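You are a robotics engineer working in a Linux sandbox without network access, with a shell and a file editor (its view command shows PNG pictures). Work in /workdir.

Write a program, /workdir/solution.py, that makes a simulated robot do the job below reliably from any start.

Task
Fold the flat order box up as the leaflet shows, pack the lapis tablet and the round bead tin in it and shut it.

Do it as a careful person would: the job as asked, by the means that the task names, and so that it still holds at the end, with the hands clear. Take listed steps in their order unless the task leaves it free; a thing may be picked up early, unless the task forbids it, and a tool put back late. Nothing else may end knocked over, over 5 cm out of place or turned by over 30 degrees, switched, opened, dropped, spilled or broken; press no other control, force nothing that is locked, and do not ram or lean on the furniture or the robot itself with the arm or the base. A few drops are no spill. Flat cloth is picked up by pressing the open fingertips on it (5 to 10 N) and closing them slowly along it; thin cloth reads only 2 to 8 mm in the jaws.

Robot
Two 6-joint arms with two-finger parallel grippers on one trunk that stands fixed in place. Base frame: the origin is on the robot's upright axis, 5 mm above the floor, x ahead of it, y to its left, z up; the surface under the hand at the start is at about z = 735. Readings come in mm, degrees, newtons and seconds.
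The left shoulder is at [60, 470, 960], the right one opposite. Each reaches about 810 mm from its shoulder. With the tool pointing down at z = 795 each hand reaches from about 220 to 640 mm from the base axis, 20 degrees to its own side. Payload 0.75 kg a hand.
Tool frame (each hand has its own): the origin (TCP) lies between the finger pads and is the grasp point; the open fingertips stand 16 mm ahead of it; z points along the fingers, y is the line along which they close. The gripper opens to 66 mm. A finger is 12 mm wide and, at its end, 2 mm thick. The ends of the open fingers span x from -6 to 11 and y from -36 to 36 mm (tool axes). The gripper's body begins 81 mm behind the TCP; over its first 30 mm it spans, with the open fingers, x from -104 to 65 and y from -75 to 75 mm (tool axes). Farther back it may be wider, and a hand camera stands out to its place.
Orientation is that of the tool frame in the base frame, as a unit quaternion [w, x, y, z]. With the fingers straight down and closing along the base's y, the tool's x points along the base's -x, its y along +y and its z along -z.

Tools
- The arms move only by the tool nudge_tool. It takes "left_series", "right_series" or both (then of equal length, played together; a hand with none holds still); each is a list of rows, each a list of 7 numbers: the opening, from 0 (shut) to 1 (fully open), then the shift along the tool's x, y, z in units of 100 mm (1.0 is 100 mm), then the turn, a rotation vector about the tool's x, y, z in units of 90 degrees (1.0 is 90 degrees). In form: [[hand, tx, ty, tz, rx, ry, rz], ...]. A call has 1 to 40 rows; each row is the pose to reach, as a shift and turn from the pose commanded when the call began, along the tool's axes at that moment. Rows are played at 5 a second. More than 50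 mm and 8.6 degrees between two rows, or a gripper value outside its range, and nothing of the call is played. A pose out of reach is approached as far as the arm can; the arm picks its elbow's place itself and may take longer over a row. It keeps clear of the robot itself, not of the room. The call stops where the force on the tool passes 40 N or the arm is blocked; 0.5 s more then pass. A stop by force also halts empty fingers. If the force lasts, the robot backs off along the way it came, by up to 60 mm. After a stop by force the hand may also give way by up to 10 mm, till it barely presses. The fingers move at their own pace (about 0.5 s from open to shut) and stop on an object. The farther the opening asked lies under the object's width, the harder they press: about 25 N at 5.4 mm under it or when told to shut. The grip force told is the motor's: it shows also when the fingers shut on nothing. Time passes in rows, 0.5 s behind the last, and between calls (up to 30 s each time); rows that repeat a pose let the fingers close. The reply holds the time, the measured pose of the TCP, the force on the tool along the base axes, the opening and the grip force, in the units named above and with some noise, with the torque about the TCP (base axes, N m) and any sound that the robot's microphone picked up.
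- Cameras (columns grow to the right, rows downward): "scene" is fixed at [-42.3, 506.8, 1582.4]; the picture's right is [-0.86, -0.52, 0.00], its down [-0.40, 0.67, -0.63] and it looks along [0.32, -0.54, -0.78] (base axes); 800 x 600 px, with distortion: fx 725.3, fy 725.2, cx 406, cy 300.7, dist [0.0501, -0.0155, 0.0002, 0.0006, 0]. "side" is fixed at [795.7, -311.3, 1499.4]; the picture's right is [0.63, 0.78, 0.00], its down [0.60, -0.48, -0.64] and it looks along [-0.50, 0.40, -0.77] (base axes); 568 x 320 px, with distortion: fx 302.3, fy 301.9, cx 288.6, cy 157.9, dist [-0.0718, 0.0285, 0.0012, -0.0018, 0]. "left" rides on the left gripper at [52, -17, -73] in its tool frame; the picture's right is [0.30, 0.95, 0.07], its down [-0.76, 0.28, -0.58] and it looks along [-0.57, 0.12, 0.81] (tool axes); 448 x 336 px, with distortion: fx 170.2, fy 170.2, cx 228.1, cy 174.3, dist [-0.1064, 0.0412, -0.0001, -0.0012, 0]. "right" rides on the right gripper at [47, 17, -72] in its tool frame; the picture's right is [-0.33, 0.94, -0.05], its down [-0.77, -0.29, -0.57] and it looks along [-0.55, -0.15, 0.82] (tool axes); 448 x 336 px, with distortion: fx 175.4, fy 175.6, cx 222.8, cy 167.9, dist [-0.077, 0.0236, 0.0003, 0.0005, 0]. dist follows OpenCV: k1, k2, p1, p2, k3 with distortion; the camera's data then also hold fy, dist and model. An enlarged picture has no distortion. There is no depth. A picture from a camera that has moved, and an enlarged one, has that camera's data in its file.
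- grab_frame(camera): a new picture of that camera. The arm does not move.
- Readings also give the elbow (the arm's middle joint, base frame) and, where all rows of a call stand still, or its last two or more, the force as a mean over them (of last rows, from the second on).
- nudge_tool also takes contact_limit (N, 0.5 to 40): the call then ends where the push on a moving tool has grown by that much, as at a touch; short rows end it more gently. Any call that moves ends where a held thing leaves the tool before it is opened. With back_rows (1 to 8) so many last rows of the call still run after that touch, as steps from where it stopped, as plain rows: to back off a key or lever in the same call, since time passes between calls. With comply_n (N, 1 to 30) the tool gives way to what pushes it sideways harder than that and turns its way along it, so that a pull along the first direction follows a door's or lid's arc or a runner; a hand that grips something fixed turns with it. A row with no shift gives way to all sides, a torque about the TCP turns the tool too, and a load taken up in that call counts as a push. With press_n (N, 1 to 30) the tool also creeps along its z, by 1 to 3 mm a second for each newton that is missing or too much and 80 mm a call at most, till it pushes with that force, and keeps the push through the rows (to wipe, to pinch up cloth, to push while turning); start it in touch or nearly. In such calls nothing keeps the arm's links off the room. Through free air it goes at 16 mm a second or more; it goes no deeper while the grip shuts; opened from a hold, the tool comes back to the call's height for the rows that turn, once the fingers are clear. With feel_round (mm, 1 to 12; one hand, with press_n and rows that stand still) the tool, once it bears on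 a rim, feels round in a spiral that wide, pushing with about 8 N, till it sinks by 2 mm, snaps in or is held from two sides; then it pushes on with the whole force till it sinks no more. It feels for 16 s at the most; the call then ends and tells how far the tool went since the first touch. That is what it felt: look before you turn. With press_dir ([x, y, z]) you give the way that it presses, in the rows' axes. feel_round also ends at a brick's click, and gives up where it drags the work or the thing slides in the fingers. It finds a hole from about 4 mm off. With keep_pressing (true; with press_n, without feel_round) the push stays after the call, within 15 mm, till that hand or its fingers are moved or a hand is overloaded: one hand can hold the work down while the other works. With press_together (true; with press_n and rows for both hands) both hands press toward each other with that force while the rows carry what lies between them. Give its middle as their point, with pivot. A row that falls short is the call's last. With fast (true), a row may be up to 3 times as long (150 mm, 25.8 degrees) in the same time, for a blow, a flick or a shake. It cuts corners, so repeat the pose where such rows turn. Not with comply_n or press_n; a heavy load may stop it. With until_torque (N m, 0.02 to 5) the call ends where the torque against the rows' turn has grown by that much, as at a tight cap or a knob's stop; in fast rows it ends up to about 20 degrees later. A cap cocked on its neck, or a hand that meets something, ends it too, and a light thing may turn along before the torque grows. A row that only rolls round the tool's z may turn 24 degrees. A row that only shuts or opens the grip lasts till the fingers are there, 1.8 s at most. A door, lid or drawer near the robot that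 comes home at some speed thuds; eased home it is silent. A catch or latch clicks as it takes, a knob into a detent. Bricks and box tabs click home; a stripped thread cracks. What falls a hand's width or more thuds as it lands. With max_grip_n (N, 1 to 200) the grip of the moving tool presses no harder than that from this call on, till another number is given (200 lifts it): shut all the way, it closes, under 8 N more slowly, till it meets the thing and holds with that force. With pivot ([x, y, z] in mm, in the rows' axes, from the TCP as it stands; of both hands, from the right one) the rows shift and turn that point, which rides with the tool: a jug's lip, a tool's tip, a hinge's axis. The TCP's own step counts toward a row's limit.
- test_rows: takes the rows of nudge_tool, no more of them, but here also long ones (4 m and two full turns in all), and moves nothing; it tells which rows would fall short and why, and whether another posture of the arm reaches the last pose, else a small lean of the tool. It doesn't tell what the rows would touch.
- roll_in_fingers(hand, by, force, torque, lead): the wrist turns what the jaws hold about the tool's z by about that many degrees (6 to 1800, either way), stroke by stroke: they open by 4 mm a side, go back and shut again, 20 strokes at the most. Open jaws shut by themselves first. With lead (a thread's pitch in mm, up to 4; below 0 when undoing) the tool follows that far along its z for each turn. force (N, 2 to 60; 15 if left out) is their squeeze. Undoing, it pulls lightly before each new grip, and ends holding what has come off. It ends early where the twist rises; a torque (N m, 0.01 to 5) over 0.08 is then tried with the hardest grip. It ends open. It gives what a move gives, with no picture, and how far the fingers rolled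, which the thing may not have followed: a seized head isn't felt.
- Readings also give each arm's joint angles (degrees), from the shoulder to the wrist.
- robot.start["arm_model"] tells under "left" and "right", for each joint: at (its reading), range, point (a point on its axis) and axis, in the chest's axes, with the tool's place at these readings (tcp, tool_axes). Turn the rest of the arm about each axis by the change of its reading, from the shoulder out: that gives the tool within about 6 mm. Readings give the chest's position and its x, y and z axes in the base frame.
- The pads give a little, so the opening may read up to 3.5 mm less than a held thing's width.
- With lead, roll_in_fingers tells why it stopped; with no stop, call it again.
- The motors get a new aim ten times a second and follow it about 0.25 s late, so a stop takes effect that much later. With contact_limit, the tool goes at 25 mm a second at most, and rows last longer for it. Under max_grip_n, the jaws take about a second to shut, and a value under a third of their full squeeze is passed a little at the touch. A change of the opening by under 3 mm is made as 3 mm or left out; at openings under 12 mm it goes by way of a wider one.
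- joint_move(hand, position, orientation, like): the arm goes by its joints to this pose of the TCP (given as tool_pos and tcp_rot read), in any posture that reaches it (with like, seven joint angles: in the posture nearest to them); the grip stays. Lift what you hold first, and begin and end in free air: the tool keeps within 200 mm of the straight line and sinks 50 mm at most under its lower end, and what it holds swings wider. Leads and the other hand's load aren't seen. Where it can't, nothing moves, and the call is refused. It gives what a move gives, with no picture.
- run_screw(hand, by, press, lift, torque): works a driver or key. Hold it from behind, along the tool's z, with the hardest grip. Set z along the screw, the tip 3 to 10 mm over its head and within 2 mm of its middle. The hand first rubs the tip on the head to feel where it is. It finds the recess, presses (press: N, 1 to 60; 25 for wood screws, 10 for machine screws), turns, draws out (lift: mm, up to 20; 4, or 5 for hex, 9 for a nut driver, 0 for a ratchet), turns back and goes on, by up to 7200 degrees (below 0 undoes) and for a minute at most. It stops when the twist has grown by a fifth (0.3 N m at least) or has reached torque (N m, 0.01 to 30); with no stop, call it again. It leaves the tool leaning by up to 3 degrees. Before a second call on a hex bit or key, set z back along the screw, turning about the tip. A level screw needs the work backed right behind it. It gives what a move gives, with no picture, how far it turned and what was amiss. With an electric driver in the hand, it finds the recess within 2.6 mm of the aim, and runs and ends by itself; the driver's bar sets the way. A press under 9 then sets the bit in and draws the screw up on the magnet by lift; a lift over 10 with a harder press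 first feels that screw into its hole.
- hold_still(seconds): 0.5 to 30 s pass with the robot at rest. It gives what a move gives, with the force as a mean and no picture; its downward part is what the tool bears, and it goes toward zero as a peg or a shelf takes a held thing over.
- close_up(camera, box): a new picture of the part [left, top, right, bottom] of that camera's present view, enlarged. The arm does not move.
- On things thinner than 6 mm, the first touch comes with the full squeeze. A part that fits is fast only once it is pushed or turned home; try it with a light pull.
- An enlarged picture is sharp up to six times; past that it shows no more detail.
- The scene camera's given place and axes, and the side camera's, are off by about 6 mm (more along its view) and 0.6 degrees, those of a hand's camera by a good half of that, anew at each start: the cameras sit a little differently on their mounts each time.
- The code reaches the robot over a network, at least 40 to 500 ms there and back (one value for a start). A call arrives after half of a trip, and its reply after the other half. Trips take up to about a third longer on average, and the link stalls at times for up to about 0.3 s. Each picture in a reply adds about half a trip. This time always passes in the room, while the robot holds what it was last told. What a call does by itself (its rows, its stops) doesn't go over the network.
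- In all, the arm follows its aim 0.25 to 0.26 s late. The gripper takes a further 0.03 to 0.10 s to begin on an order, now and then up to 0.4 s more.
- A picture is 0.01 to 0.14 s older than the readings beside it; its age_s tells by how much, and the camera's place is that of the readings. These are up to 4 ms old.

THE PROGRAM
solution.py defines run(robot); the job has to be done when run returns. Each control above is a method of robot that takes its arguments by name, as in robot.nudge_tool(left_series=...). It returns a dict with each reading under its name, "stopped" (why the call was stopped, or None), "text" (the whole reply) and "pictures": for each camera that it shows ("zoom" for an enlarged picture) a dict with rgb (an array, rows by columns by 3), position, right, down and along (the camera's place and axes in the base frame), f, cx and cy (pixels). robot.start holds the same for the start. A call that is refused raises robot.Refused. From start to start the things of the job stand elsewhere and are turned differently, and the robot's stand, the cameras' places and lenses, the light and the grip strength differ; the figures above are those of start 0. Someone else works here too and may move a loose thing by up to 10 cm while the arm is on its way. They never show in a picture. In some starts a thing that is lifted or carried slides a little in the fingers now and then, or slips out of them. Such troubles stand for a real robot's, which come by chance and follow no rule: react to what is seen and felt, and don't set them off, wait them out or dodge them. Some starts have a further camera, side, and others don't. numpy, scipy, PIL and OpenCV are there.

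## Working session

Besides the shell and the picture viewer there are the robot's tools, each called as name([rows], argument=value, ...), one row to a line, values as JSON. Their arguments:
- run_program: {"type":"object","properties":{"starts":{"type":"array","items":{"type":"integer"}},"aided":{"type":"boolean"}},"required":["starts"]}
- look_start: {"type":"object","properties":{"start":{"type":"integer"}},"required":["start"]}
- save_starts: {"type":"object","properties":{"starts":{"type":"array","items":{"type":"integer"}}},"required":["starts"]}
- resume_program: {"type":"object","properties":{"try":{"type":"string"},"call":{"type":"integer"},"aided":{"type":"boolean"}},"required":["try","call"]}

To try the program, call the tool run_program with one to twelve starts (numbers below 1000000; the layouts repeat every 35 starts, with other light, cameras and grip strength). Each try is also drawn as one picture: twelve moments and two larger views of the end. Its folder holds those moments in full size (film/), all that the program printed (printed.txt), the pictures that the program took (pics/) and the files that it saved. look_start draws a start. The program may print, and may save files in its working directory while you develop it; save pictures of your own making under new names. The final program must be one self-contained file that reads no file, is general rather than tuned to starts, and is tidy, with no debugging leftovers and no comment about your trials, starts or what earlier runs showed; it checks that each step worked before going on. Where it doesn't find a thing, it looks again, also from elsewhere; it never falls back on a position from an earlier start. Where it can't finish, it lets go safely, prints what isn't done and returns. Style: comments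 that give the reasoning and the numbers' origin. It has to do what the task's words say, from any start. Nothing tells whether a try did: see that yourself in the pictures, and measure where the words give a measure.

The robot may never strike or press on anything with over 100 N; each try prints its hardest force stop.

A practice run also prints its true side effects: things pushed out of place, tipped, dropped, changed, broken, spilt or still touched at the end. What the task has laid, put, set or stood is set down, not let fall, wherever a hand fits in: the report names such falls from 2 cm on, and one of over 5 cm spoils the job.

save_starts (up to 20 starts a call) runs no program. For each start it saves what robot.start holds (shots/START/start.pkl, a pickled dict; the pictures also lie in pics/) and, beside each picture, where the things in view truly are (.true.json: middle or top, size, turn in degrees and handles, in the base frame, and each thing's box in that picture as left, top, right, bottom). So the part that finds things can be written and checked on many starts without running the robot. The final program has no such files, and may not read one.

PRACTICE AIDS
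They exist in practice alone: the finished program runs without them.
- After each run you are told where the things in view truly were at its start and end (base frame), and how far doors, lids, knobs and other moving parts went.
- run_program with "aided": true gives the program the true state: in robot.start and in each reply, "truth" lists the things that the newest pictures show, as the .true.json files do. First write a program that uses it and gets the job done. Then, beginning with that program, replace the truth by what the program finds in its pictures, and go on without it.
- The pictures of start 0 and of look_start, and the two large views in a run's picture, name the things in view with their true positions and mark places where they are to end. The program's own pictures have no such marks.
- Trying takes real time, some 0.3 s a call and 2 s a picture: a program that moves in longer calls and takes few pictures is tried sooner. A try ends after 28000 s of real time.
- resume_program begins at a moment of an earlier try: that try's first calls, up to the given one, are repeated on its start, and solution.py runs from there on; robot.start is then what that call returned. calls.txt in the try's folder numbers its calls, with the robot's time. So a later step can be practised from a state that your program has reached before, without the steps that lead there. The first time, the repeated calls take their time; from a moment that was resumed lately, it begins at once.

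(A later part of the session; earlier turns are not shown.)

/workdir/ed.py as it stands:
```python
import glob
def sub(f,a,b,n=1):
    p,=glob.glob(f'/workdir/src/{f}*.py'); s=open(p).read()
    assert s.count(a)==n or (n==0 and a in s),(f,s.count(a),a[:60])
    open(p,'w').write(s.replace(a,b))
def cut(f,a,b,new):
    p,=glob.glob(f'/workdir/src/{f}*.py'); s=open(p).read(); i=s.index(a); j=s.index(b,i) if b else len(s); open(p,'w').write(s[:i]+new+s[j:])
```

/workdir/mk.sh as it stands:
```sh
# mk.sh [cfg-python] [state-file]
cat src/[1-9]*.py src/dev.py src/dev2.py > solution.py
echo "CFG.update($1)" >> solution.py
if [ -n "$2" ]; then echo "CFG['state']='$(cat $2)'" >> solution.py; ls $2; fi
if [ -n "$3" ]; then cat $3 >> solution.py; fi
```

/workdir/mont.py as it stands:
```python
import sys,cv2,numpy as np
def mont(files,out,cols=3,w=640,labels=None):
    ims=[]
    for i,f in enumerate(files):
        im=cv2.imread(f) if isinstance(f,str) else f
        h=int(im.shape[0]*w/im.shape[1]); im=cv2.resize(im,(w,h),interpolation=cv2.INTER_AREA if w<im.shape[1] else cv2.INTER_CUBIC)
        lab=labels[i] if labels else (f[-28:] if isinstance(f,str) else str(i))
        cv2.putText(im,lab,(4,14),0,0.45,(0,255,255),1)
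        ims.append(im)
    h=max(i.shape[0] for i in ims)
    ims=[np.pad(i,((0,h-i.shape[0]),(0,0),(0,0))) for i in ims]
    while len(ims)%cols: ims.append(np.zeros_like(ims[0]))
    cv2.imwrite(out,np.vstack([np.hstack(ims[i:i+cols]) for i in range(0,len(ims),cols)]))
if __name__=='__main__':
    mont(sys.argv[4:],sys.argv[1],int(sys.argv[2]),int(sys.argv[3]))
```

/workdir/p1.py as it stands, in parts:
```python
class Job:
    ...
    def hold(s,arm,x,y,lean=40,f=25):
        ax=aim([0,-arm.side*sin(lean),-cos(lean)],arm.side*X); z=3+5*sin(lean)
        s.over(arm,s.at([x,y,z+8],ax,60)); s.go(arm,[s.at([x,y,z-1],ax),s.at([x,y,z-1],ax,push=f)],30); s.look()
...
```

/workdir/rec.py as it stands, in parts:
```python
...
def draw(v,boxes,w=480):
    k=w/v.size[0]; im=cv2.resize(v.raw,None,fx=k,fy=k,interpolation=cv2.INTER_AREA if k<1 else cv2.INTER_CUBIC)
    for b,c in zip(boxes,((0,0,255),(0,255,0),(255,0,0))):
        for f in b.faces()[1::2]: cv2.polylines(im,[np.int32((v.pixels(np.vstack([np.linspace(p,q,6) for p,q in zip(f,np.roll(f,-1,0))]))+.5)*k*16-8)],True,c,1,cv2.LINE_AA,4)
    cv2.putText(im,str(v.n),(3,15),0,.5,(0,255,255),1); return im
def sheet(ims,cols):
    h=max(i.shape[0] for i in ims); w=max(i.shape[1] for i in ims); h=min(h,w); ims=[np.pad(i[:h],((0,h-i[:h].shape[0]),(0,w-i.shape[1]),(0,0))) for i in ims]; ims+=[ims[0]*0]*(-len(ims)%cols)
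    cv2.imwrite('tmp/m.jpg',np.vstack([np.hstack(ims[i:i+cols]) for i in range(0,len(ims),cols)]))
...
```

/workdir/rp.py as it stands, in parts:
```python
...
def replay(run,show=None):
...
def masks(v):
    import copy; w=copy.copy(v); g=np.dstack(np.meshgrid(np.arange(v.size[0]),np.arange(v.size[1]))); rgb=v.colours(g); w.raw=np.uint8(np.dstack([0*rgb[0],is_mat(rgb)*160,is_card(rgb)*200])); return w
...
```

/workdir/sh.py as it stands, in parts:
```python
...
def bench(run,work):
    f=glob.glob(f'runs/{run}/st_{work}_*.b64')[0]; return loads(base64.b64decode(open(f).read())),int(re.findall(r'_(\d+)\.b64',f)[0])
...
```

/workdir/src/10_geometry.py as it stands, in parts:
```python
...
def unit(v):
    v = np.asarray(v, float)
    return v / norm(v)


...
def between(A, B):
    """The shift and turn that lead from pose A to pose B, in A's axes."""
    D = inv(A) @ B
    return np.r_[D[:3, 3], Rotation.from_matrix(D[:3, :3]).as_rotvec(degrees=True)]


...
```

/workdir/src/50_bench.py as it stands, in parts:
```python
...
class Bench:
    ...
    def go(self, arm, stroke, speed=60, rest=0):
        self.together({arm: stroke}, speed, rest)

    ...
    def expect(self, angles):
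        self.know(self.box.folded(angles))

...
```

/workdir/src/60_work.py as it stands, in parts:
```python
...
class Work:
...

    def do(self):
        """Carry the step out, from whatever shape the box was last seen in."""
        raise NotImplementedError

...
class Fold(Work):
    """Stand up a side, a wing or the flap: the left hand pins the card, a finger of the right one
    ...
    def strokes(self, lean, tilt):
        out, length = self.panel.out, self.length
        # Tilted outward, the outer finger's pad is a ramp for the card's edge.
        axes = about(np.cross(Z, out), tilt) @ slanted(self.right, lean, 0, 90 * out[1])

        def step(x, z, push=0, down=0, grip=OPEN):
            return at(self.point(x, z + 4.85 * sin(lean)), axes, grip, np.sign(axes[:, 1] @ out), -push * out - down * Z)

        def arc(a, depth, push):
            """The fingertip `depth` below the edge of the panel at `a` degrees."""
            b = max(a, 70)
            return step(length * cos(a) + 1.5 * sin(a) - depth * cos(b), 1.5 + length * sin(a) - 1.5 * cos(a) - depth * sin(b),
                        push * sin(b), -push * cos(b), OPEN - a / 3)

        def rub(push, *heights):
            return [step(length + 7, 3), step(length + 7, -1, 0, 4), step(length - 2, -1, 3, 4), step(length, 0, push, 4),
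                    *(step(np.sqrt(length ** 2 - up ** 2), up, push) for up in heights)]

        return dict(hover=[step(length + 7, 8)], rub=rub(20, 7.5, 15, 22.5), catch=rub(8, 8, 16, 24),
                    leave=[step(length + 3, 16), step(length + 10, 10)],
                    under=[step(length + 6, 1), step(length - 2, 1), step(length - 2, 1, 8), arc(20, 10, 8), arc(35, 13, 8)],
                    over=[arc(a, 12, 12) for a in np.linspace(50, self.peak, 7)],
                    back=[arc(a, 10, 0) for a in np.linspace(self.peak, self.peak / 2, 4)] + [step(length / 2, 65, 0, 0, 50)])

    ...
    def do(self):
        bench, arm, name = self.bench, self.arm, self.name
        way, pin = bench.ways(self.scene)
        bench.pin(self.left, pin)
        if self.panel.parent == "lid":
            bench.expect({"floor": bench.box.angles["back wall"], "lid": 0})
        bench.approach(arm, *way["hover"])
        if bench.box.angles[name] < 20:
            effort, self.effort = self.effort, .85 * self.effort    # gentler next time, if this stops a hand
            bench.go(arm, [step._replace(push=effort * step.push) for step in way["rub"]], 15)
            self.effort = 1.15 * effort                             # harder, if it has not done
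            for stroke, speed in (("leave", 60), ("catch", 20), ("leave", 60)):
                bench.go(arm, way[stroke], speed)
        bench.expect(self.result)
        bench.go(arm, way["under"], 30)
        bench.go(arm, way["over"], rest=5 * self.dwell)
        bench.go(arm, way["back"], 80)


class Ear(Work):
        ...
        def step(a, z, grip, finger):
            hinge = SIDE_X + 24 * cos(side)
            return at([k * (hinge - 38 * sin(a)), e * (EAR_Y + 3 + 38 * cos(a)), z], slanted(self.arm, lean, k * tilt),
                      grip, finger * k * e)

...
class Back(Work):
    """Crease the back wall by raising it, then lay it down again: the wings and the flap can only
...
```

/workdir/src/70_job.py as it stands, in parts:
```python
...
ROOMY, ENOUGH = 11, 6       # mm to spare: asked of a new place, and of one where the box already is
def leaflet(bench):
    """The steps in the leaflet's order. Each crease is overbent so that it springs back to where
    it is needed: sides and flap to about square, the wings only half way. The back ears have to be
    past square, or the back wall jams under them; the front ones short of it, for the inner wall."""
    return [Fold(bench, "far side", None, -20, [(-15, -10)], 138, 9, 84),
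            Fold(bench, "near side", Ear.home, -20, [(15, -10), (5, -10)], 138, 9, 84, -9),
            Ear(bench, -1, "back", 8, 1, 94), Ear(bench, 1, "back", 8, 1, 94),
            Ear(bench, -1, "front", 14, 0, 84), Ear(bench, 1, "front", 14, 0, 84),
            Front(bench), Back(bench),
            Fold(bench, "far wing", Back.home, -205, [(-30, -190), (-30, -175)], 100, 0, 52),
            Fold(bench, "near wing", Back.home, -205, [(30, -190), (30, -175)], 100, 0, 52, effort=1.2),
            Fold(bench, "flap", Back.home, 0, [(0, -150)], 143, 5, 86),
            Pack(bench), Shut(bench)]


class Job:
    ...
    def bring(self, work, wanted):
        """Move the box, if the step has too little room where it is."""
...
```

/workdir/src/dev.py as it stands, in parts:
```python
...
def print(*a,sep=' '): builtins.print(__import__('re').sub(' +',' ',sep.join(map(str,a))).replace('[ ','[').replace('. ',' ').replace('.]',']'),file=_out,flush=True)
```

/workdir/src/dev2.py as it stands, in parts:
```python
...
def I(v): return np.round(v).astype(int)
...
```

resume_program(try="083_start25", call=506, aided=true)

```text
start 25: the program ran to its end; ended at 929 s after 85 calls; force stops 0; side effects: order box lid is still touched; order box right dust is still touched; picture: runs/085_start25/film.png
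truly, at the start (base frame, mm): flat order box middle [416.0, -186.0, 747.0], turned -176.0 degrees; lapis tablet middle [444.0, 88.0, 753.0], turned 42.0 degrees; flat order box inside top [416.0, -188.0, 748.0], turned -176.0 degrees; round bead tin middle [317.0, 10.0, 755.0], turned -66.0 degrees; flat order box back wall middle [423.0, -287.0, 747.0], turned to -0.0 degrees (shut 90.0, open 0.0); flat order box lid middle [430.0, -382.0, 747.0], turned to 0.0 degrees (shut 90.0, open 0.0); flat order box left back ear middle [528.0, -279.0, 747.0], turned to 0.0 degrees (shut 90.0, open 0.0); flat order box left lid wing middle [525.0, -378.0, 747.0], turned to 0.0 degrees (shut 90.0, open 0.0); flat order box right lid wing middle [335.0, -392.0, 747.0], turned to 0.0 degrees (shut 90.0, open 0.0); flat order box right back ear middle [318.0, -294.0, 747.0], turned to 0.0 degrees (shut 90.0, open 0.0); flat order box inner wall middle [405.0, -32.0, 747.0], turned to 0.0 degrees (shut 90.0, open 0.0); flat order box lid flap middle [437.0, -473.0, 747.0], turned to 0.0 degrees (shut 90.0, open 0.0); flat order box wall top middle [406.0, -59.0, 747.0], turned to -0.0 degrees (shut 90.0, open 0.0); flat order box left side middle [521.0, -179.0, 747.0], turned to -0.0 degrees (shut 90.0, open 0.0); flat order box right side middle [310.0, -194.0, 747.0], turned to -0.0 degrees (shut 90.0, open 0.0); flat order box right front ear middle [303.0, -92.0, 747.0], turned to -0.0 degrees (shut 90.0, open 0.0)
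truly, at the end (base frame, mm): flat order box middle [403.0, 109.0, 762.0], turned -179.0 degrees; lapis tablet middle [552.0, 267.0, 753.0], turned 0.0 degrees; round bead tin middle [385.0, 286.0, 755.0], turned -66.0 degrees; flat order box right lid wing middle [313.0, -90.0, 757.0], turned to 34.4 degrees (shut 90.0, open 0.0); flat order box lid middle [405.0, -86.0, 747.0], turned to 0.0 degrees (shut 90.0, open 0.0); flat order box left lid wing middle [492.0, -88.0, 761.0], turned to 53.8 degrees (shut 90.0, open 0.0); flat order box back wall middle [404.0, 10.0, 747.0], turned to 11.8 degrees (shut 90.0, open 0.0); flat order box left back ear middle [458.0, 35.0, 771.0], turned to 93.9 degrees (shut 90.0, open 0.0); flat order box lid flap middle [405.0, -177.0, 747.0], turned to 1.4 degrees (shut 90.0, open 0.0); flat order box right back ear middle [349.0, 36.0, 772.0], turned to 98.8 degrees (shut 90.0, open 0.0); flat order box left side middle [485.0, 105.0, 786.0], turned to 89.6 degrees (shut 90.0, open 0.0); flat order box right side middle [321.0, 103.0, 786.0], turned to 89.7 degrees (shut 90.0, open 0.0); flat order box inner wall middle [402.0, 172.0, 800.0], turned to 85.4 degrees (shut 90.0, open 0.0); flat order box wall top middle [402.0, 171.0, 824.0], turned to 93.7 degrees (shut 90.0, open 0.0); flat order box front wall middle [402.0, 179.0, 802.0], turned to 89.4 degrees (shut 90.0, open 0.0); order box leaflet middle [730.0, -313.0, 878.0], turned -85.0 degrees
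truly, parts that move: flat order box back wall turns from 90 (shut) to 0 (open) degrees: -0 at the start, -0 to 11.8 on the way, 11.8 at the end; flat order box lid turns from 90 (shut) to 0 (open) degrees: 0 at the start, -0.2 to 0 on the way, 0 at the end; flat order box left back ear turns from 90 (shut) to 0 (open) degrees: 0 at the start, 0 to 93.9 on the way, 93.9 at the end; flat order box left lid wing turns from 90 (shut) to 0 (open) degrees: 0 at the start, 0 to 53.8 on the way, 53.8 at the end; flat order box right lid wing turns from 90 (shut) to 0 (open) degrees: 0 at the start, 0 to 45.7 on the way, 34.4 at the end; flat order box right back ear turns from 90 (shut) to 0 (open) degrees: 0 at the start, 0 to 98.8 on the way, 98.8 at the end; flat order box inner wall turns from 90 (shut) to 0 (open) degrees: 0 at the start, 0 to 85.4 on the way, 85.4 at the end; flat order box lid flap turns from 90 (shut) to 0 (open) degrees: 0 at the start, 0 to 1.4 on the way, 1.4 at the end
```

```bash
cd /workdir && d=$(ls -d runs/*_start25 | tail -1); echo $d; tail -n +4 $d/out.txt | cut -c1-130
```

```text
runs/085_start25
 530 [-1 -3 0] |r[-123 -203.9 -0.4] e[0 -2 0] w66 F[-1 -1 7]
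 533 [-1 -3 0] |r[-119 -202.9 -0.3] e[-5 -1 0] w66 F[-12 -8 14]
 536 [-2 -3 1] |r[-115.6 -202.6 -0.1] e[3 -2 -1] w66 F[-10 5 -3]
 539 Rw9 [-3 -2 2] |r[-114.6 -203.2 6 ] e[5 -4 -2] w66 F[-13 1 -6]
 542 Rw24 [-3 -2 2] |r[-111.9 -203.3 15.1] e[6 -4 -1] w66 F[-12 0 -5]
 545 Rw46 [-3 -2 2] |r[-104.5 -203.4 27 ] e[9 -4 4] w66 F[-13 -3 -1]
 548 Rw20 [-3 -2 2] |r[-122.3 -198.4 16.4] e[1 1 0] w66 F[0 2 1]
 551 [-3 -2 2] |r[-129.6 -198.3 11 ] e[1 1 0] w66 F[1 1 2]
 554 [-3 -2 2] |r[-126.6 -200.6 3.3] e[1 -1 0] w66 F[-3 -3 1]
 557 [-3 -2 2] |r[-127.1 -201.1 -0.1] e[0 -2 0] w66 F[-4 -5 10]
 560 [-3 -2 2] |r[-122.1 -199.9 -0.2] e[-4 -1 0] w66 F[-9 -7 9]
 563 [-3 -2 2] |r[-117.5 -202.1 -0.1] e[3 -3 -1] w66 F[2 5 -3]
 566 [-3 -2 2] |r[-113 -202 8.8] e[7 -3 0] w66 F[-1 0 -4]
 569 Rw21 [-3 -2 2] |r[-111.8 -201.4 16.7] e[5 -2 0] w66 F[1 0 -3]
 572 [-3 -2 2] |r[-106 -201.7 26.2] e[6 -2 1] w66 F[0 0 -4]
 575 [-3 -2 2] |r[-123.9 -198.9 15.8] e[-1 0 -1] w66 F[0 1 2]
 578 [-3 -2 2] |r[-131.2 -199.6 10.4] e[-1 -1 0] w66 F[1 2 2]
 581 [-3 -2 2] |r[-126.9 -201.3 1 ] e[-1 -2 -1] w66 F[-2 -2 3]
 584 [-3 -2 2] |r[-120.1 -200.7 0.4] e[-2 -2 -1] w66 F[-2 -4 2]
 587 [-3 -2 2] |r[-115.1 -204.8 0.6] e[3 -5 -1] w66 F[-2 -3 -2]
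 590 Rw25 [-3 -2 2] |r[-109.4 -203.2 5.5] e[6 -4 0] w59 F[-2 -2 -4]
end 929 s cpu 2
```

```bash
cd /workdir && cat > e.py <<'P'
from ed import *
cut('60','''        def rub(push, *heights):''','''                    leave=[step''','''        return dict(hover=[step(length + 7, 8)],
                    land=[step(length + 7, 3), step(length + 7, -1, 0, 4), step(length - 2, -1, 3, 4), step(length, 0, 20, 4)],
                    rub=[step(np.sqrt(length ** 2 - up ** 2), up, 20) for up in (7.5, 15, 22.5)],
''')
cut('60','''            bench.go(arm, [step._replace(push=effort * step.push)''','''        bench.expect(self.result)
        bench.go(arm, way["under"], 30)''','''            # The first rub may slip off early, but leaves a gap of 3 mm where the second takes hold.
            for share in (effort, .8 * effort):
                bench.go(arm, [step._replace(push=share * step.push) for step in way["land"] + way["rub"]], 15)
                bench.go(arm, way["leave"])
            self.effort = 1.15 * effort                             # harder, if it has not done
''')
P
python3 e.py; cat > x3.py <<'P'
def ex(d,j,b):
    w=j.todo[0]; j.bring(w,ENOUGH); go=b.go; k=[0]
    def g(arm,st,*a,**kw):
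        if len(st)==7 and not k[0]: k[0]=1; st=st[:5]+[st[4]._replace(pose=.5*st[4].pose+.5*st[5].pose)]
        go(arm,st,*a,**kw)
    b.go=g; w.do()
CFG['extra']=ex
P
bash mk.sh "fix=0,film=['near wing'],focus=(-90,-205,10),size=200,finger=1,dec=1,eps=.8" runs/083_start25/st_near_wing_506.b64 x3.py
```

```text
runs/083_start25/st_near_wing_506.b64
```

resume_program(try="083_start25", call=506, aided=true)

```text
start 25: the program ran to its end; ended at 903 s after 42 calls; force stops 0; side effects: order box lid is still touched; picture: runs/086_start25/film.png
truly, at the start (base frame, mm): flat order box middle [416.0, -186.0, 747.0], turned -176.0 degrees; lapis tablet middle [444.0, 88.0, 753.0], turned 42.0 degrees; flat order box inside top [416.0, -188.0, 748.0], turned -176.0 degrees; round bead tin middle [317.0, 10.0, 755.0], turned -66.0 degrees; flat order box back wall middle [423.0, -287.0, 747.0], turned to -0.0 degrees (shut 90.0, open 0.0); flat order box lid middle [430.0, -382.0, 747.0], turned to 0.0 degrees (shut 90.0, open 0.0); flat order box left back ear middle [528.0, -279.0, 747.0], turned to 0.0 degrees (shut 90.0, open 0.0); flat order box left lid wing middle [525.0, -378.0, 747.0], turned to 0.0 degrees (shut 90.0, open 0.0); flat order box right lid wing middle [335.0, -392.0, 747.0], turned to 0.0 degrees (shut 90.0, open 0.0); flat order box right back ear middle [318.0, -294.0, 747.0], turned to 0.0 degrees (shut 90.0, open 0.0); flat order box inner wall middle [405.0, -32.0, 747.0], turned to 0.0 degrees (shut 90.0, open 0.0); flat order box lid flap middle [437.0, -473.0, 747.0], turned to 0.0 degrees (shut 90.0, open 0.0); flat order box wall top middle [406.0, -59.0, 747.0], turned to -0.0 degrees (shut 90.0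, open 0.0); flat order box left side middle [521.0, -179.0, 747.0], turned to -0.0 degrees (shut 90.0, open 0.0); flat order box right side middle [310.0, -194.0, 747.0], turned to -0.0 degrees (shut 90.0, open 0.0); flat order box right front ear middle [303.0, -92.0, 747.0], turned to -0.0 degrees (shut 90.0, open 0.0)
truly, at the end (base frame, mm): flat order box middle [405.0, 108.0, 762.0], turned 180.0 degrees; lapis tablet middle [552.0, 267.0, 753.0], turned 0.0 degrees; flat order box lid middle [405.0, -86.0, 747.0], turned to 0.0 degrees (shut 90.0, open 0.0); flat order box left lid wing middle [493.0, -89.0, 761.0], turned to 53.8 degrees (shut 90.0, open 0.0); flat order box back wall middle [405.0, 9.0, 747.0], turned to 11.8 degrees (shut 90.0, open 0.0); flat order box right lid wing middle [310.0, -89.0, 747.0], turned to 2.2 degrees (shut 90.0, open 0.0); flat order box left back ear middle [460.0, 34.0, 771.0], turned to 93.9 degrees (shut 90.0, open 0.0); flat order box right back ear middle [350.0, 36.0, 772.0], turned to 98.8 degrees (shut 90.0, open 0.0); flat order box lid flap middle [405.0, -177.0, 747.0], turned to 1.4 degrees (shut 90.0, open 0.0); flat order box left side middle [487.0, 103.0, 786.0], turned to 89.6 degrees (shut 90.0, open 0.0); flat order box right side middle [323.0, 103.0, 786.0], turned to 89.8 degrees (shut 90.0, open 0.0); flat order box inner wall middle [405.0, 172.0, 800.0], turned to 85.4 degrees (shut 90.0, open 0.0); flat order box wall top middle [405.0, 170.0, 824.0], turned to 93.7 degrees (shut 90.0, open 0.0); flat order box front wall middle [405.0, 179.0, 802.0], turned to 89.4 degrees (shut 90.0, open 0.0); order box leaflet middle [730.0, -313.0, 878.0], turned -85.0 degrees
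truly, parts that move: flat order box back wall turns from 90 (shut) to 0 (open) degrees: -0 at the start, -0 to 11.8 on the way, 11.8 at the end; flat order box lid turns from 90 (shut) to 0 (open) degrees: 0 at the start, -0.2 to 0 on the way, 0 at the end; flat order box left back ear turns from 90 (shut) to 0 (open) degrees: 0 at the start, 0 to 93.9 on the way, 93.9 at the end; flat order box left lid wing turns from 90 (shut) to 0 (open) degrees: 0 at the start, 0 to 53.8 on the way, 53.8 at the end; flat order box right lid wing turns from 90 (shut) to 0 (open) degrees: 0 at the start, 0 to 16 on the way, 2.2 at the end; flat order box right back ear turns from 90 (shut) to 0 (open) degrees: 0 at the start, 0 to 98.8 on the way, 98.8 at the end; flat order box inner wall turns from 90 (shut) to 0 (open) degrees: 0 at the start, 0 to 85.4 on the way, 85.4 at the end; flat order box lid flap turns from 90 (shut) to 0 (open) degrees: 0 at the start, 0 to 1.4 on the way, 1.4 at the end
```

```bash
cd /workdir && d=$(ls -d runs/*_start25 | tail -1); echo $d; tail -n +3 $d/out.txt | cut -c1-130
```

```text
runs/086_start25
 530 Rw16 [-2 -2 1] |r[-113.8 -202.3 10.5] e[4 -2 -2] w66 F[-12 0 -6]
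 533 Rw1 [-1 -2 1] |r[-131.1 -202.1 10 ] e[-1 -2 -1] w66 F[1 1 2]
 536 Rw2 [-1 -2 1] |r[-96.4 -203.4 30.1] e[16 -3 7] w66 F[-1 0 -3]
 539 [-1 -2 1] |r[-131 -202.1 11.4] e[-1 -2 1] w66 F[2 1 2]
 542 [-1 -2 1] |r[-102.2 -198.4 17.8] e[7 2 6] w54 F[-1 -2 -3]
 545 [-1 -2 1] |r[-67.2 -204.1 32.4] e[10 -3 2] w33 F[-3 -4 2]
 548 [-2 -2 1] |r[-101.2 -200.4 67.9] e[-2 0 2] w49 F[-1 0 -4]
end 901 s cpu 2
```

```bash
cd /workdir && cat > e.py <<'P'
from ed import *
cut('60','''            effort, self.effort = self.effort, .85''','''        bench.expect(self.result)
        bench.go(arm, way["under"], 30)''','''            self.rub(way)
''')
sub('60','''    def do(self):
        bench, arm, name = self.bench, self.arm, self.name
''','''    def rub(self, way):
        """The fingertip slips off the edge unless it pushes hard enough, about 15 N, for the card to
        start buckling. Too hard a push shoves the box, so it is raised only while the tip ends up free."""
        effort, self.effort = self.effort, .85 * self.effort        # gentler next time, if this stops a hand
        for share in effort * np.array([1, 1.2, 1.4]):
            self.bench.go(self.arm, [step._replace(push=share * step.push) for step in way["land"] + way["rub"]], 15)
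            held = -self.arm.force @ unit(self.arm.push) > 6
            self.bench.go(self.arm, way["leave"])
            if held:
                break
        self.effort = 1.1 * effort

    def do(self):
        bench, arm, name = self.bench, self.arm, self.name
''')
sub('70','Fold(bench, "near wing", Back.home, -205, [(30, -190), (30, -175)], 100, 0, 52, effort=1.2),','Fold(bench, "near wing", Back.home, -192, [(30, -190), (30, -175)], 100, 0, 52, -9, 1.3),')
P
python3 e.py; cat > x3.py <<'P'
def ex(d,j,b):
    w=j.todo[0]; j.bring(w,ENOUGH); w.do()
CFG['extra']=ex
P
bash mk.sh "fix=0,film=['near wing'],split=5,focus=(-90,-205,10),size=200,finger=1,dec=1,eps=.8" runs/083_start25/st_near_wing_506.b64 x3.py
```

```text
runs/083_start25/st_near_wing_506.b64
```

resume_program(try="083_start25", call=506, aided=true)

```text
start 25: the program ran to its end; ended at 898 s after 40 calls; force stops 0; side effects: order box lid is still touched; picture: runs/087_start25/film.png
truly, at the start (base frame, mm): flat order box middle [416.0, -186.0, 747.0], turned -176.0 degrees; lapis tablet middle [444.0, 88.0, 753.0], turned 42.0 degrees; flat order box inside top [416.0, -188.0, 748.0], turned -176.0 degrees; round bead tin middle [317.0, 10.0, 755.0], turned -66.0 degrees; flat order box back wall middle [423.0, -287.0, 747.0], turned to -0.0 degrees (shut 90.0, open 0.0); flat order box lid middle [430.0, -382.0, 747.0], turned to 0.0 degrees (shut 90.0, open 0.0); flat order box left back ear middle [528.0, -279.0, 747.0], turned to 0.0 degrees (shut 90.0, open 0.0); flat order box left lid wing middle [525.0, -378.0, 747.0], turned to 0.0 degrees (shut 90.0, open 0.0); flat order box right lid wing middle [335.0, -392.0, 747.0], turned to 0.0 degrees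 (shut 90.0, open 0.0); flat order box right back ear middle [318.0, -294.0, 747.0], turned to 0.0 degrees (shut 90.0, open 0.0); flat order box inner wall middle [405.0, -32.0, 747.0], turned to 0.0 degrees (shut 90.0, open 0.0); flat order box lid flap middle [437.0, -473.0, 747.0], turned to 0.0 degrees (shut 90.0, open 0.0); flat order box wall top middle [406.0, -59.0, 747.0], turned to -0.0 degrees (shut 90.0, open 0.0); flat order box left side middle [521.0, -179.0, 747.0], turned to -0.0 degrees (shut 90.0, open 0.0); flat order box right side middle [310.0, -194.0, 747.0], turned to -0.0 degrees (shut 90.0, open 0.0); flat order box right front ear middle [303.0, -92.0, 747.0], turned to -0.0 degrees (shut 90.0, open 0.0)
truly, at the end (base frame, mm): flat order box middle [404.0, 107.0, 762.0], turned 179.0 degrees; lapis tablet middle [552.0, 267.0, 753.0], turned 0.0 degrees; round bead tin middle [385.0, 286.0, 755.0], turned -66.0 degrees; flat order box lid middle [399.0, -87.0, 747.0], turned to 0.0 degrees (shut 90.0, open 0.0); flat order box back wall middle [402.0, 8.0, 747.0], turned to 11.7 degrees (shut 90.0, open 0.0); flat order box left lid wing middle [487.0, -93.0, 761.0], turned to 53.8 degrees (shut 90.0, open 0.0); flat order box right lid wing middle [312.0, -88.0, 762.0], turned to 55.9 degrees (shut 90.0, open 0.0); flat order box left back ear middle [457.0, 31.0, 771.0], turned to 93.9 degrees (shut 90.0, open 0.0); flat order box right back ear middle [347.0, 36.0, 772.0], turned to 98.8 degrees (shut 90.0, open 0.0); flat order box lid flap middle [397.0, -178.0, 747.0], turned to 1.4 degrees (shut 90.0, open 0.0); flat order box left side middle [486.0, 100.0, 786.0], turned to 89.6 degrees (shut 90.0, open 0.0); flat order box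 right side middle [322.0, 104.0, 786.0], turned to 89.8 degrees (shut 90.0, open 0.0); flat order box inner wall middle [406.0, 171.0, 800.0], turned to 85.4 degrees (shut 90.0, open 0.0); flat order box wall top middle [406.0, 170.0, 824.0], turned to 93.7 degrees (shut 90.0, open 0.0); flat order box left front ear middle [458.0, 173.0, 801.0], turned to 89.6 degrees (shut 90.0, open 0.0); order box leaflet middle [730.0, -313.0, 878.0], turned -85.0 degrees
truly, parts that move: flat order box back wall turns from 90 (shut) to 0 (open) degrees: -0 at the start, -0 to 11.7 on the way, 11.7 at the end; flat order box lid turns from 90 (shut) to 0 (open) degrees: 0 at the start, -0.2 to 0 on the way, 0 at the end; flat order box left back ear turns from 90 (shut) to 0 (open) degrees: 0 at the start, 0 to 93.9 on the way, 93.9 at the end; flat order box left lid wing turns from 90 (shut) to 0 (open) degrees: 0 at the start, 0 to 53.8 on the way, 53.8 at the end; flat order box right lid wing turns from 90 (shut) to 0 (open) degrees: 0 at the start, 0 to 104.5 on the way, 55.9 at the end; flat order box right back ear turns from 90 (shut) to 0 (open) degrees: 0 at the start, 0 to 98.8 on the way, 98.8 at the end; flat order box inner wall turns from 90 (shut) to 0 (open) degrees: 0 at the start, 0 to 85.4 on the way, 85.4 at the end; flat order box lid flap turns from 90 (shut) to 0 (open) degrees: 0 at the start, 0 to 1.4 on the way, 1.4 at the end
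```

```bash
cd /workdir && d=$(ls -d runs/*_start25 | tail -1); echo $d; tail -n +3 $d/out.txt | cut -c1-130
```

```text
runs/087_start25
 531 Rw69 [-1 -4 0] |r[-95.2 -189 34.9] e[14 -1 12] w66 F[-12 -7 6]
 534 Rw34 [-1 -4 0] |r[-127.9 -188.3 10 ] e[-2 0 -1] w66 F[2 1 3]
 537 Rw48 [-1 -4 0] |r[-99 -189.3 15 ] e[6 -1 3] w54 F[-3 0 -5]
 540 Rw93 [-1 -4 0] |r[-75.4 -189.6 31.2] e[6 -1 1] w39 F[-9 -5 1]
 543 Rw104 [-1 -4 0] |r[-69.1 -189.8 30.9] e[4 -2 1] w33 F[-8 -3 2]
 546 Rw56 [-1 -4 0] |r[-96 -186.9 66.3] e[-1 2 0] w49 F[0 -1 -4]
end 897 s cpu 2
```

```bash
cd /workdir && export OMP_NUM_THREADS=1 OPENBLAS_NUM_THREADS=1 && python3 - <<'P'
from ed import *
sub('60','leave=[step(length + 3, 16), step(length + 10, 10)],','leave=[step(length + 3, 44), step(length + 10, 10)],')
P
d=runs/083_start25/pics; ls $d | grep -E "(left|right).png" | head -42 | tr '\n' ' ' | sed 's/.png//g'; python3 mont.py tmp/m.png 5 260 $(ls $d/*_left.png $d/*_right.png | sort | sed -n '9,18p')
```

```text
000_left 000_right 005_left 007_left 010_left 012_right 015_right 017_right 025_left 027_left 030_left 032_left 035_left 039_right 041_right 044_right 046_right 104_right 105_left 140_left 158_left 160_left 162_left 164_left 167_left 170_right 172_right 175_right 177_right 182_left 188_right 200_right 203_right 213_right 231_left 240_right 255_right 259_right 270_left 276_right 288_right 303_left 
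```

View /workdir/tmp/m.png

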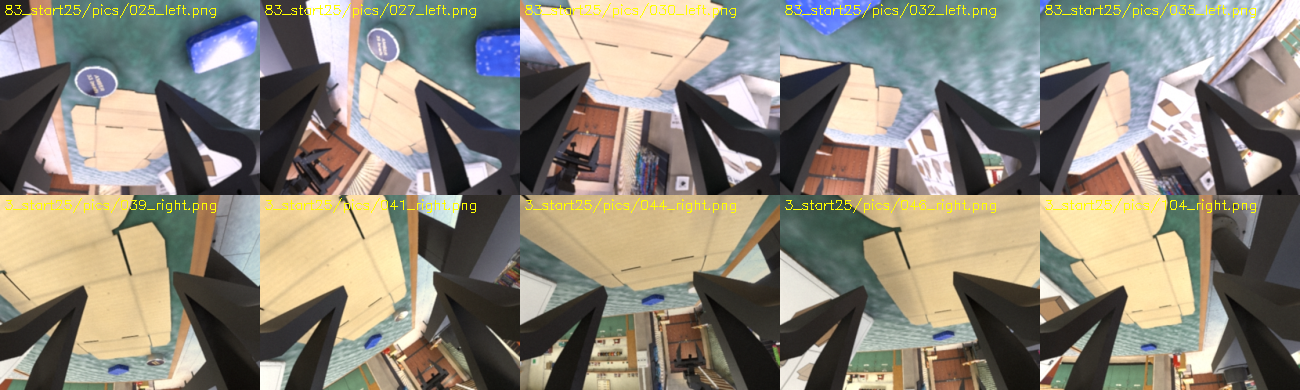

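```bash
cd /workdir && export OMP_NUM_THREADS=1 OPENBLAS_NUM_THREADS=1 && cat rp.py; python3 rp.py 083_start25 2>&1 | tail -30 | cut -c1-200; sed -n 1,68p src/35_vision.py; sed -n 82,87p src/35_vision.py; grep -n "^def box_outline" -A38 src/35_vision.py
```

```text
# replay the pictures of a run's survey through the present vision code
from rec import *
def replay(run,show=None):
    d=sorted(glob.glob('runs/'+run+'*'))[-1] if not os.path.isdir('runs/'+run) else 'runs/'+run
    log=pickle.load(open(d+'/log.pkl','rb'))
    F=sorted(glob.glob(d+'/pics/*.png'),key=lambda p:int(os.path.basename(p).split('_')[0]))[len(log[0]['pics']):]
    for e,f in zip([e for e in log[1:] if e['pics']],F): e['file']=f
    def full(e): return {**e,'pictures':{c:{**p,'rgb':cv2.imread(e.get('file') or f"{d}/pics/000_{c}.png")[...,::-1]} for c,p in e['pics'].items()}}
    class R: start=full(log[0])
    b=Bench(R); P=[e for e in log[1:] if e['pics']]; V=[]
    def nxt(name=None):
        e=full(P.pop(0)); r=[x for x in log[:e['n']+1] if 'left_tool_pos' in x][-1]
        for a in b.arms.both: a.update(r)
        (c,p),=e['pictures'].items()
        if c=='zoom': c=min(b.eyes.fixed,key=lambda k:norm(b.eyes.cameras[k].told[:3,3]-p['position']))
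        v=b.eyes.develop(c,p); v.raw=p['rgb'][...,::-1].copy(); v.n=e['n']; V.append(v); return v
    b.eyes.whole=nxt; b.eyes.close_ups=lambda *a:[nxt() for _ in b.eyes.fixed]
    b.arms.lift=b.arms.swing=b.arms.cross=lambda *a:None
    def cal():
        while list(P[0]['pics'])[0] in('left','right'):
            if len(V)>=20: break
            b.calibration.sight_blank(nxt())
        C=b.calibration; print(run,''.join(str(min(9,int(abs(C.misses(x)).max())))+('f' if x.lie is None else '') for x in C.sightings),end=' ')
        while list(P[0]['pics'])[0]!='zoom': P.pop(0)
        return C.agrees()
    b.calibrate=cal; b.survey()
    T={t['name']:t for e in log[:30] for t in e.get('truth') or []}; B=T['flat order box']
    print(I(b.box.frame[:3,3]-[*B['centre'][:2],B['foot_top_z'][0]]),round(wrap(heading(b.box.frame[:,0])-B['yaw']-180),1),*[(I(i.frame[:2,3]-T[TRUE[n]]['centre'][:2]) if i else None) for n,i in b.items.items()],[(c.gain.round(2).tolist()[::2],int(c.dazzled)) for c in b.eyes.cameras.values()])
    return b,V
def masks(v):
    import copy; w=copy.copy(v); g=np.dstack(np.meshgrid(np.arange(v.size[0]),np.arange(v.size[1]))); rgb=v.colours(g); w.raw=np.uint8(np.dstack([0*rgb[0],is_mat(rgb)*160,is_card(rgb)*200])); return w
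if __name__=='__main__':
    for r in sys.argv[1:]: b,V=replay(r)
    V=[V[i] for i in(0,1,2,3,6,7)]; sheet([draw(v,[b.box],220) for v in V]+[draw(masks(v),[],220) for v in V],6)
083_start25 0f0f000211113 [-1  1  0] 0.5 [-4  4] [-2  2] [([1.05, 0.95], 0), ([1.03, 1.1], 1), ([1.05, 0.97], 1), ([1.02, 0.97], 0)]
# ---------------------------------------------------------------- pictures

CARD_COLOUR = np.array([1.16, 1, .84])      # its hue under white light; each camera is balanced to it
BURNT_OUT = 232                             # brightness from which a picture's hues are clipped


def told_pose(picture):
    axes = np.column_stack([picture["right"], picture["down"], picture["along"]])
    return pose(picture["position"], Rotation.from_matrix(axes).as_matrix())


class Camera:
    """What has to be put right in a camera's place and colours."""

    def __init__(self, name, picture, arm):
        self.name, self.arm, self.dazzled = name, arm, True
        rgb = picture["rgb"].reshape(-1, 3) + 8.
        dark = rgb[rgb.sum(1) <= np.percentile(rgb.sum(1), 25)]      # mostly the robot itself, which is grey
        self.gain = [1.03, 1, 1.02] / np.median(dark / dark[:, 1:2], 0)
        self.told = inv(arm.read) @ told_pose(picture) if arm else told_pose(picture)
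        self.mount = self.told      # its true pose; for a hand camera, seen from the fingertips

    def true_pose(self, view):
        error = self.mount @ inv(self.told)
        if self.arm:
            error = self.arm.true_pose(view.q) @ error @ inv(self.arm.forward(view.q))
        return error @ view.told

    def balance(self, views, blank):
        """Take the colours from the blank. Its brighter half is card even if the aim is some cm off.
        Strong light burns the card out; then what is white has to pass for card."""
        points = apply(blank.frame, Grid((-60, -260), (60, 160), 10).at(CARD))
        rgb = np.vstack([view.sample(view.pixels(points))[view.sees(points)] for view in views if view.camera is self])
        if len(rgb) > 50:
            card = np.median(rgb[rgb[:, 0] >= np.median(rgb[:, 0])], 0)
            gain, self.dazzled = CARD_COLOUR * card[1] / card, card[1] > BURNT_OUT - 10
            if card[1] < BURNT_OUT + 10 and (gain / self.gain).max() < 1.25:
                self.gain = gain


class View:
    """A picture of the room, the camera that took it, and the balls that stood in its way."""

    def __init__(self, camera, picture, room, screens):
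        self.camera, self.room, self.screens = camera, room, screens
        self.rgb = cv2.GaussianBlur(picture["rgb"].astype(np.float32), (0, 0), .7) + 8
        self.focal = np.array([picture["f"], picture.get("fy", picture["f"])])
        self.centre = np.array([picture["cx"], picture["cy"]])
        self.dist = np.zeros(5) if picture.get("dist") is None else picture["dist"]
        self.size = np.array(self.rgb.shape[1::-1])
        self.told = told_pose(picture)
        self.q = camera.arm and camera.arm.q
        self.pose = camera.true_pose(self)

    def pixels(self, points, camera=None):
        p = apply(inv(self.pose if camera is None else camera), points)
        x, y = (np.clip(p[..., i] / np.maximum(p[..., 2], 1), -3, 3) for i in (0, 1))
        k1, k2, p1, p2, k3 = self.dist
        r2 = x * x + y * y
        bent = np.minimum(r2, 1.5 * norm(self.centre / self.focal) ** 2)   # the model holds in view only
        scale = 1 + bent * (k1 + bent * (k2 + bent * k3))
        return self.centre + self.focal * np.stack([x * scale + 2 * p1 * x * y + p2 * (r2 + 2 * x * x),
                                                    y * scale + 2 * p2 * x * y + p1 * (r2 + 2 * y * y)], -1)

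    def grain(self, points):
        """How many mm a pixel covers at these points."""
        return np.maximum(apply(inv(self.pose), points)[..., 2], 1) / self.focal[0]

    def colours(self, pixels):
        """Red, green and blue at these pixels, balanced; outside the picture black."""
        rgb = self.sample(pixels)
        burnt = self.camera.dazzled & (rgb[..., :2].min(-1, keepdims=True) > BURNT_OUT)
        return np.moveaxis(np.where(burnt, rgb[..., :1] * CARD_COLOUR / CARD_COLOUR[0], rgb * self.camera.gain), -1, 0)

165:def box_outline(view, box, reach):
166-    """Where the box's edges stand against the mat."""
167-    outline, mask = Outline(view, box.places()), paint(view.size, map(view.pixels, box.faces()))
168-    for name, T in outline.places.items():
169-        points, out = RIMS[name]
170-        sight = apply(inv(T), view.pose[:3, 3]) - points
171-        # Of a cut edge's two borders, the outline is the one between a seen and an unseen face.
172-        face = -np.sign((sight * out).sum(1) * sight[:, 2])[:, None] * Z
173-        points = points + face * CARD / 2
174-        at, normals = view.across(apply(T, points), np.cross(out, Z) @ T[:3, :3].T, (out + face) @ T[:3, :3].T)
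175-        bare = lookup(mask, at + 3 * normals) + lookup(mask, at + 5 * normals) == 0
176-        bare &= ((at > 4) & (at < view.size - 5)).all(1) & view.sees(apply(T, points))
177-        outline.search(name, points[bare], at[bare], normals[bare], reach, card_on_mat)
178-    return outline
179-
180-
181-def finger_outline(view, reach):
182-    """Where the ends of its own open fingers show in a hand camera whose pose is told from them."""
183-    edges = []
184-    for side in (1, -1):
185-        flats = [0, -side, -FINGER_GAP], [0, side, FINGER_GAP + FINGER_THICKENS]
186-        for v, flat in enumerate(flats):
187-            edges += [(on_finger(side, OPEN, u, v, 0), X, flat, Z) for u in np.linspace(-.7, .7, 5)]
188-            for u in (1, -1):
189-                edge = on_finger(side, OPEN, u, v, np.arange(3, 22, 2))
190-                edges += [(point, edge[1] - edge[0], flat, [u, 0, FINGER_WIDENS + u * FINGER_DRIFT]) for point in edge]
191-    points, along, one, other = np.array(edges).transpose(1, 0, 2)
192-    sight = view.pose[:3, 3] - points
193-    bare = (sight * one).sum(1) * (sight * other).sum(1) < 0
194-    outline = Outline(view, {"hand": np.eye(4)})
195-    outline.search("hand", points[bare], *view.across(points[bare], along[bare], (one + other)[bare]),
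196-                   reach, finger_on_anything)
197-    return outline
198-
199-
200-def fit_camera(view, outline_within, reaches=(16, 8, 4, 2), doubt=(20, 4)):
201-    """Move the view's camera, by about `doubt` mm and degrees at most, until an outline fits.
202-    Gives the number of edge points that agree and the covariance of the camera's pose."""
203-    first = view.pose
```

```bash
cd /workdir && export OMP_NUM_THREADS=1 OPENBLAS_NUM_THREADS=1 && sed -n 105,163p src/35_vision.py; sed -n 203,212p src/35_vision.py; cat > x4.py <<'P'
from rp import *
import rp,rec
fc=rec.fit_camera
def f(view,ow,reaches=(16,8,4,2),*a):
    p0=view.pose; r=fc(view,ow,reaches,*a)
    if reaches[0]==24: print(view.n,view.camera.name[0],r[0],I(between(p0,view.pose)),end=' | ')
    return r
rec.fit_camera=f
b,V=replay(sys.argv[1]); W=[v for v in V if v.camera.arm][6:]; W=[W[i] for i in (0,2,5,7,8)]
sheet([draw(v,[b.box],260) for v in W]+[draw(masks(v),[],260) for v in W],5)
P
python3 x4.py 083_start25; grep -n "def sheet" -A4 rec.py | grep -o "tmp/[a-z.]*"
```

```text
    def find_edges(self, at, normals, reach, judge):
        """Search `reach` pixels along the normals for the sharpest step that `judge` accepts."""
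        steps = np.arange(-reach - 3, reach + 3.1, .5)
        rgb = self.colours(at[:, None] + normals[:, None] * steps[:, None])
        slope = abs(rgb[:2, :, 5:-7] - rgb[:2, :, 7:-5]).sum(0)
        merit = slope * judge(rgb[:, :, :-12], rgb[:, :, 12:]) * (np.minimum(rgb[0, :, :-12], rgb[0, :, 12:]) > 8)
        rows, best = np.arange(len(at)), merit.argmax(1).clip(1, slope.shape[1] - 2)
        before, peak, after = (slope[rows, best + i] for i in (-1, 0, 1))
        shift = steps[6:-6][best] + np.clip((after - before) / (4 * peak - 2 * before - 2 * after + 1e-6), -1, 1) / 2
        return at + normals * shift[:, None], merit[rows, best] > 14


def warmth(rgb):
    """About 0.24 for card, 0 for grey, and below that for the mat."""
    return np.log(rgb[0] / np.sqrt(rgb[1] * rgb[2]))


def greenness(rgb):
    """About -0.02 for card, paper and the arms; for the mat 0.04 under glare, else 0.1 or more."""
    return np.log(rgb[1] / rgb[0] ** .6 / rgb[2] ** .4)


def is_card(rgb):
    return (warmth(rgb) > .05) & (rgb[0] > 70)


def is_mat(rgb):
    return (greenness(rgb) > .025) & (rgb[1] > np.maximum(rgb[0], .72 * rgb[2])) & (rgb[1] > 40)


def card_on_mat(inside, outside):
    return (warmth(inside) > np.maximum(warmth(outside) + .2, .03)) & (outside[1] > 1.05 * outside[0])


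def finger_on_anything(inside, outside):
    return (inside.max(0) < 110) & (outside[1] > 1.4 * inside[1])


class Outline:
    """Edges found in a picture, and the points of a model that belong on them."""

    def __init__(self, view, places):
        self.view, self.places, self.points = view, places, {}
        self.found, self.normals = np.zeros((2, 0, 2))

    def search(self, name, points, at, normals, reach, judge):
        if len(points):
            found, good = self.view.find_edges(at, normals, reach, judge)
            self.points[name] = points[good]
            self.found, self.normals = np.vstack([self.found, found[good]]), np.vstack([self.normals, normals[good]])

    def model(self, places=None):
        places = places or self.places
        return np.vstack([np.zeros((0, 3))] + [apply(places[name], p) for name, p in self.points.items()])

    def misses(self, places=None, camera=None):
        """Pixels by which the model would miss the edges from these places or this camera."""
        return ((self.view.pixels(self.model(places), camera) - self.found) * self.normals).sum(1)

    first = view.pose
    shift = np.zeros(6)
    for reach in reaches:
        outline = outline_within(reach)
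        shift, covariance = robust_fit(lambda v: outline.misses(camera=first @ small(v)) * 4 / reach,
                                       np.repeat(doubt, 3), shift)
        view.pose = first @ small(shift)
    return (abs(outline.misses()) < .7).sum(), covariance


4 l 75 [ -5 -19  -4  -4   1  -4] | 6 l 108 [5 5 1 0 0 0] | 8 l 5 [-5 12  5  1  0 -2] | 10 r 159 [ 34  -4 -15  -1   0   2] | 12 r 202 [2 1 3 0 0 0] | 14 r 180 [-2  0  0  0  0  0] | 20 l 39 [-4  6 -2  1  0  0] | 22 l 56 [-4 -1  2  1  0  0] | 24 l 61 [-7 -1  2 -1 -1  0] | 26 l 40 [-6  1  2  0  0  0] | 28 l 28 [-3  6 -7 -1  0  0] | 31 r 129 [0 0 0 0 0 0] | 33 r 113 [-1  2 -1  0  0  0] | 35 r 111 [ 0  1 -1  0  0  0] | 37 r 96 [-2  0  1  0  0  0] | 083_start25 0f0f000211113 [-1  1  0] 0.5 [-4  4] [-2  2] [([1.05, 0.95], 0), ([1.03, 1.1], 1), ([1.05, 0.97], 1), ([1.02, 0.97], 0)]
tmp/m.jpg
```

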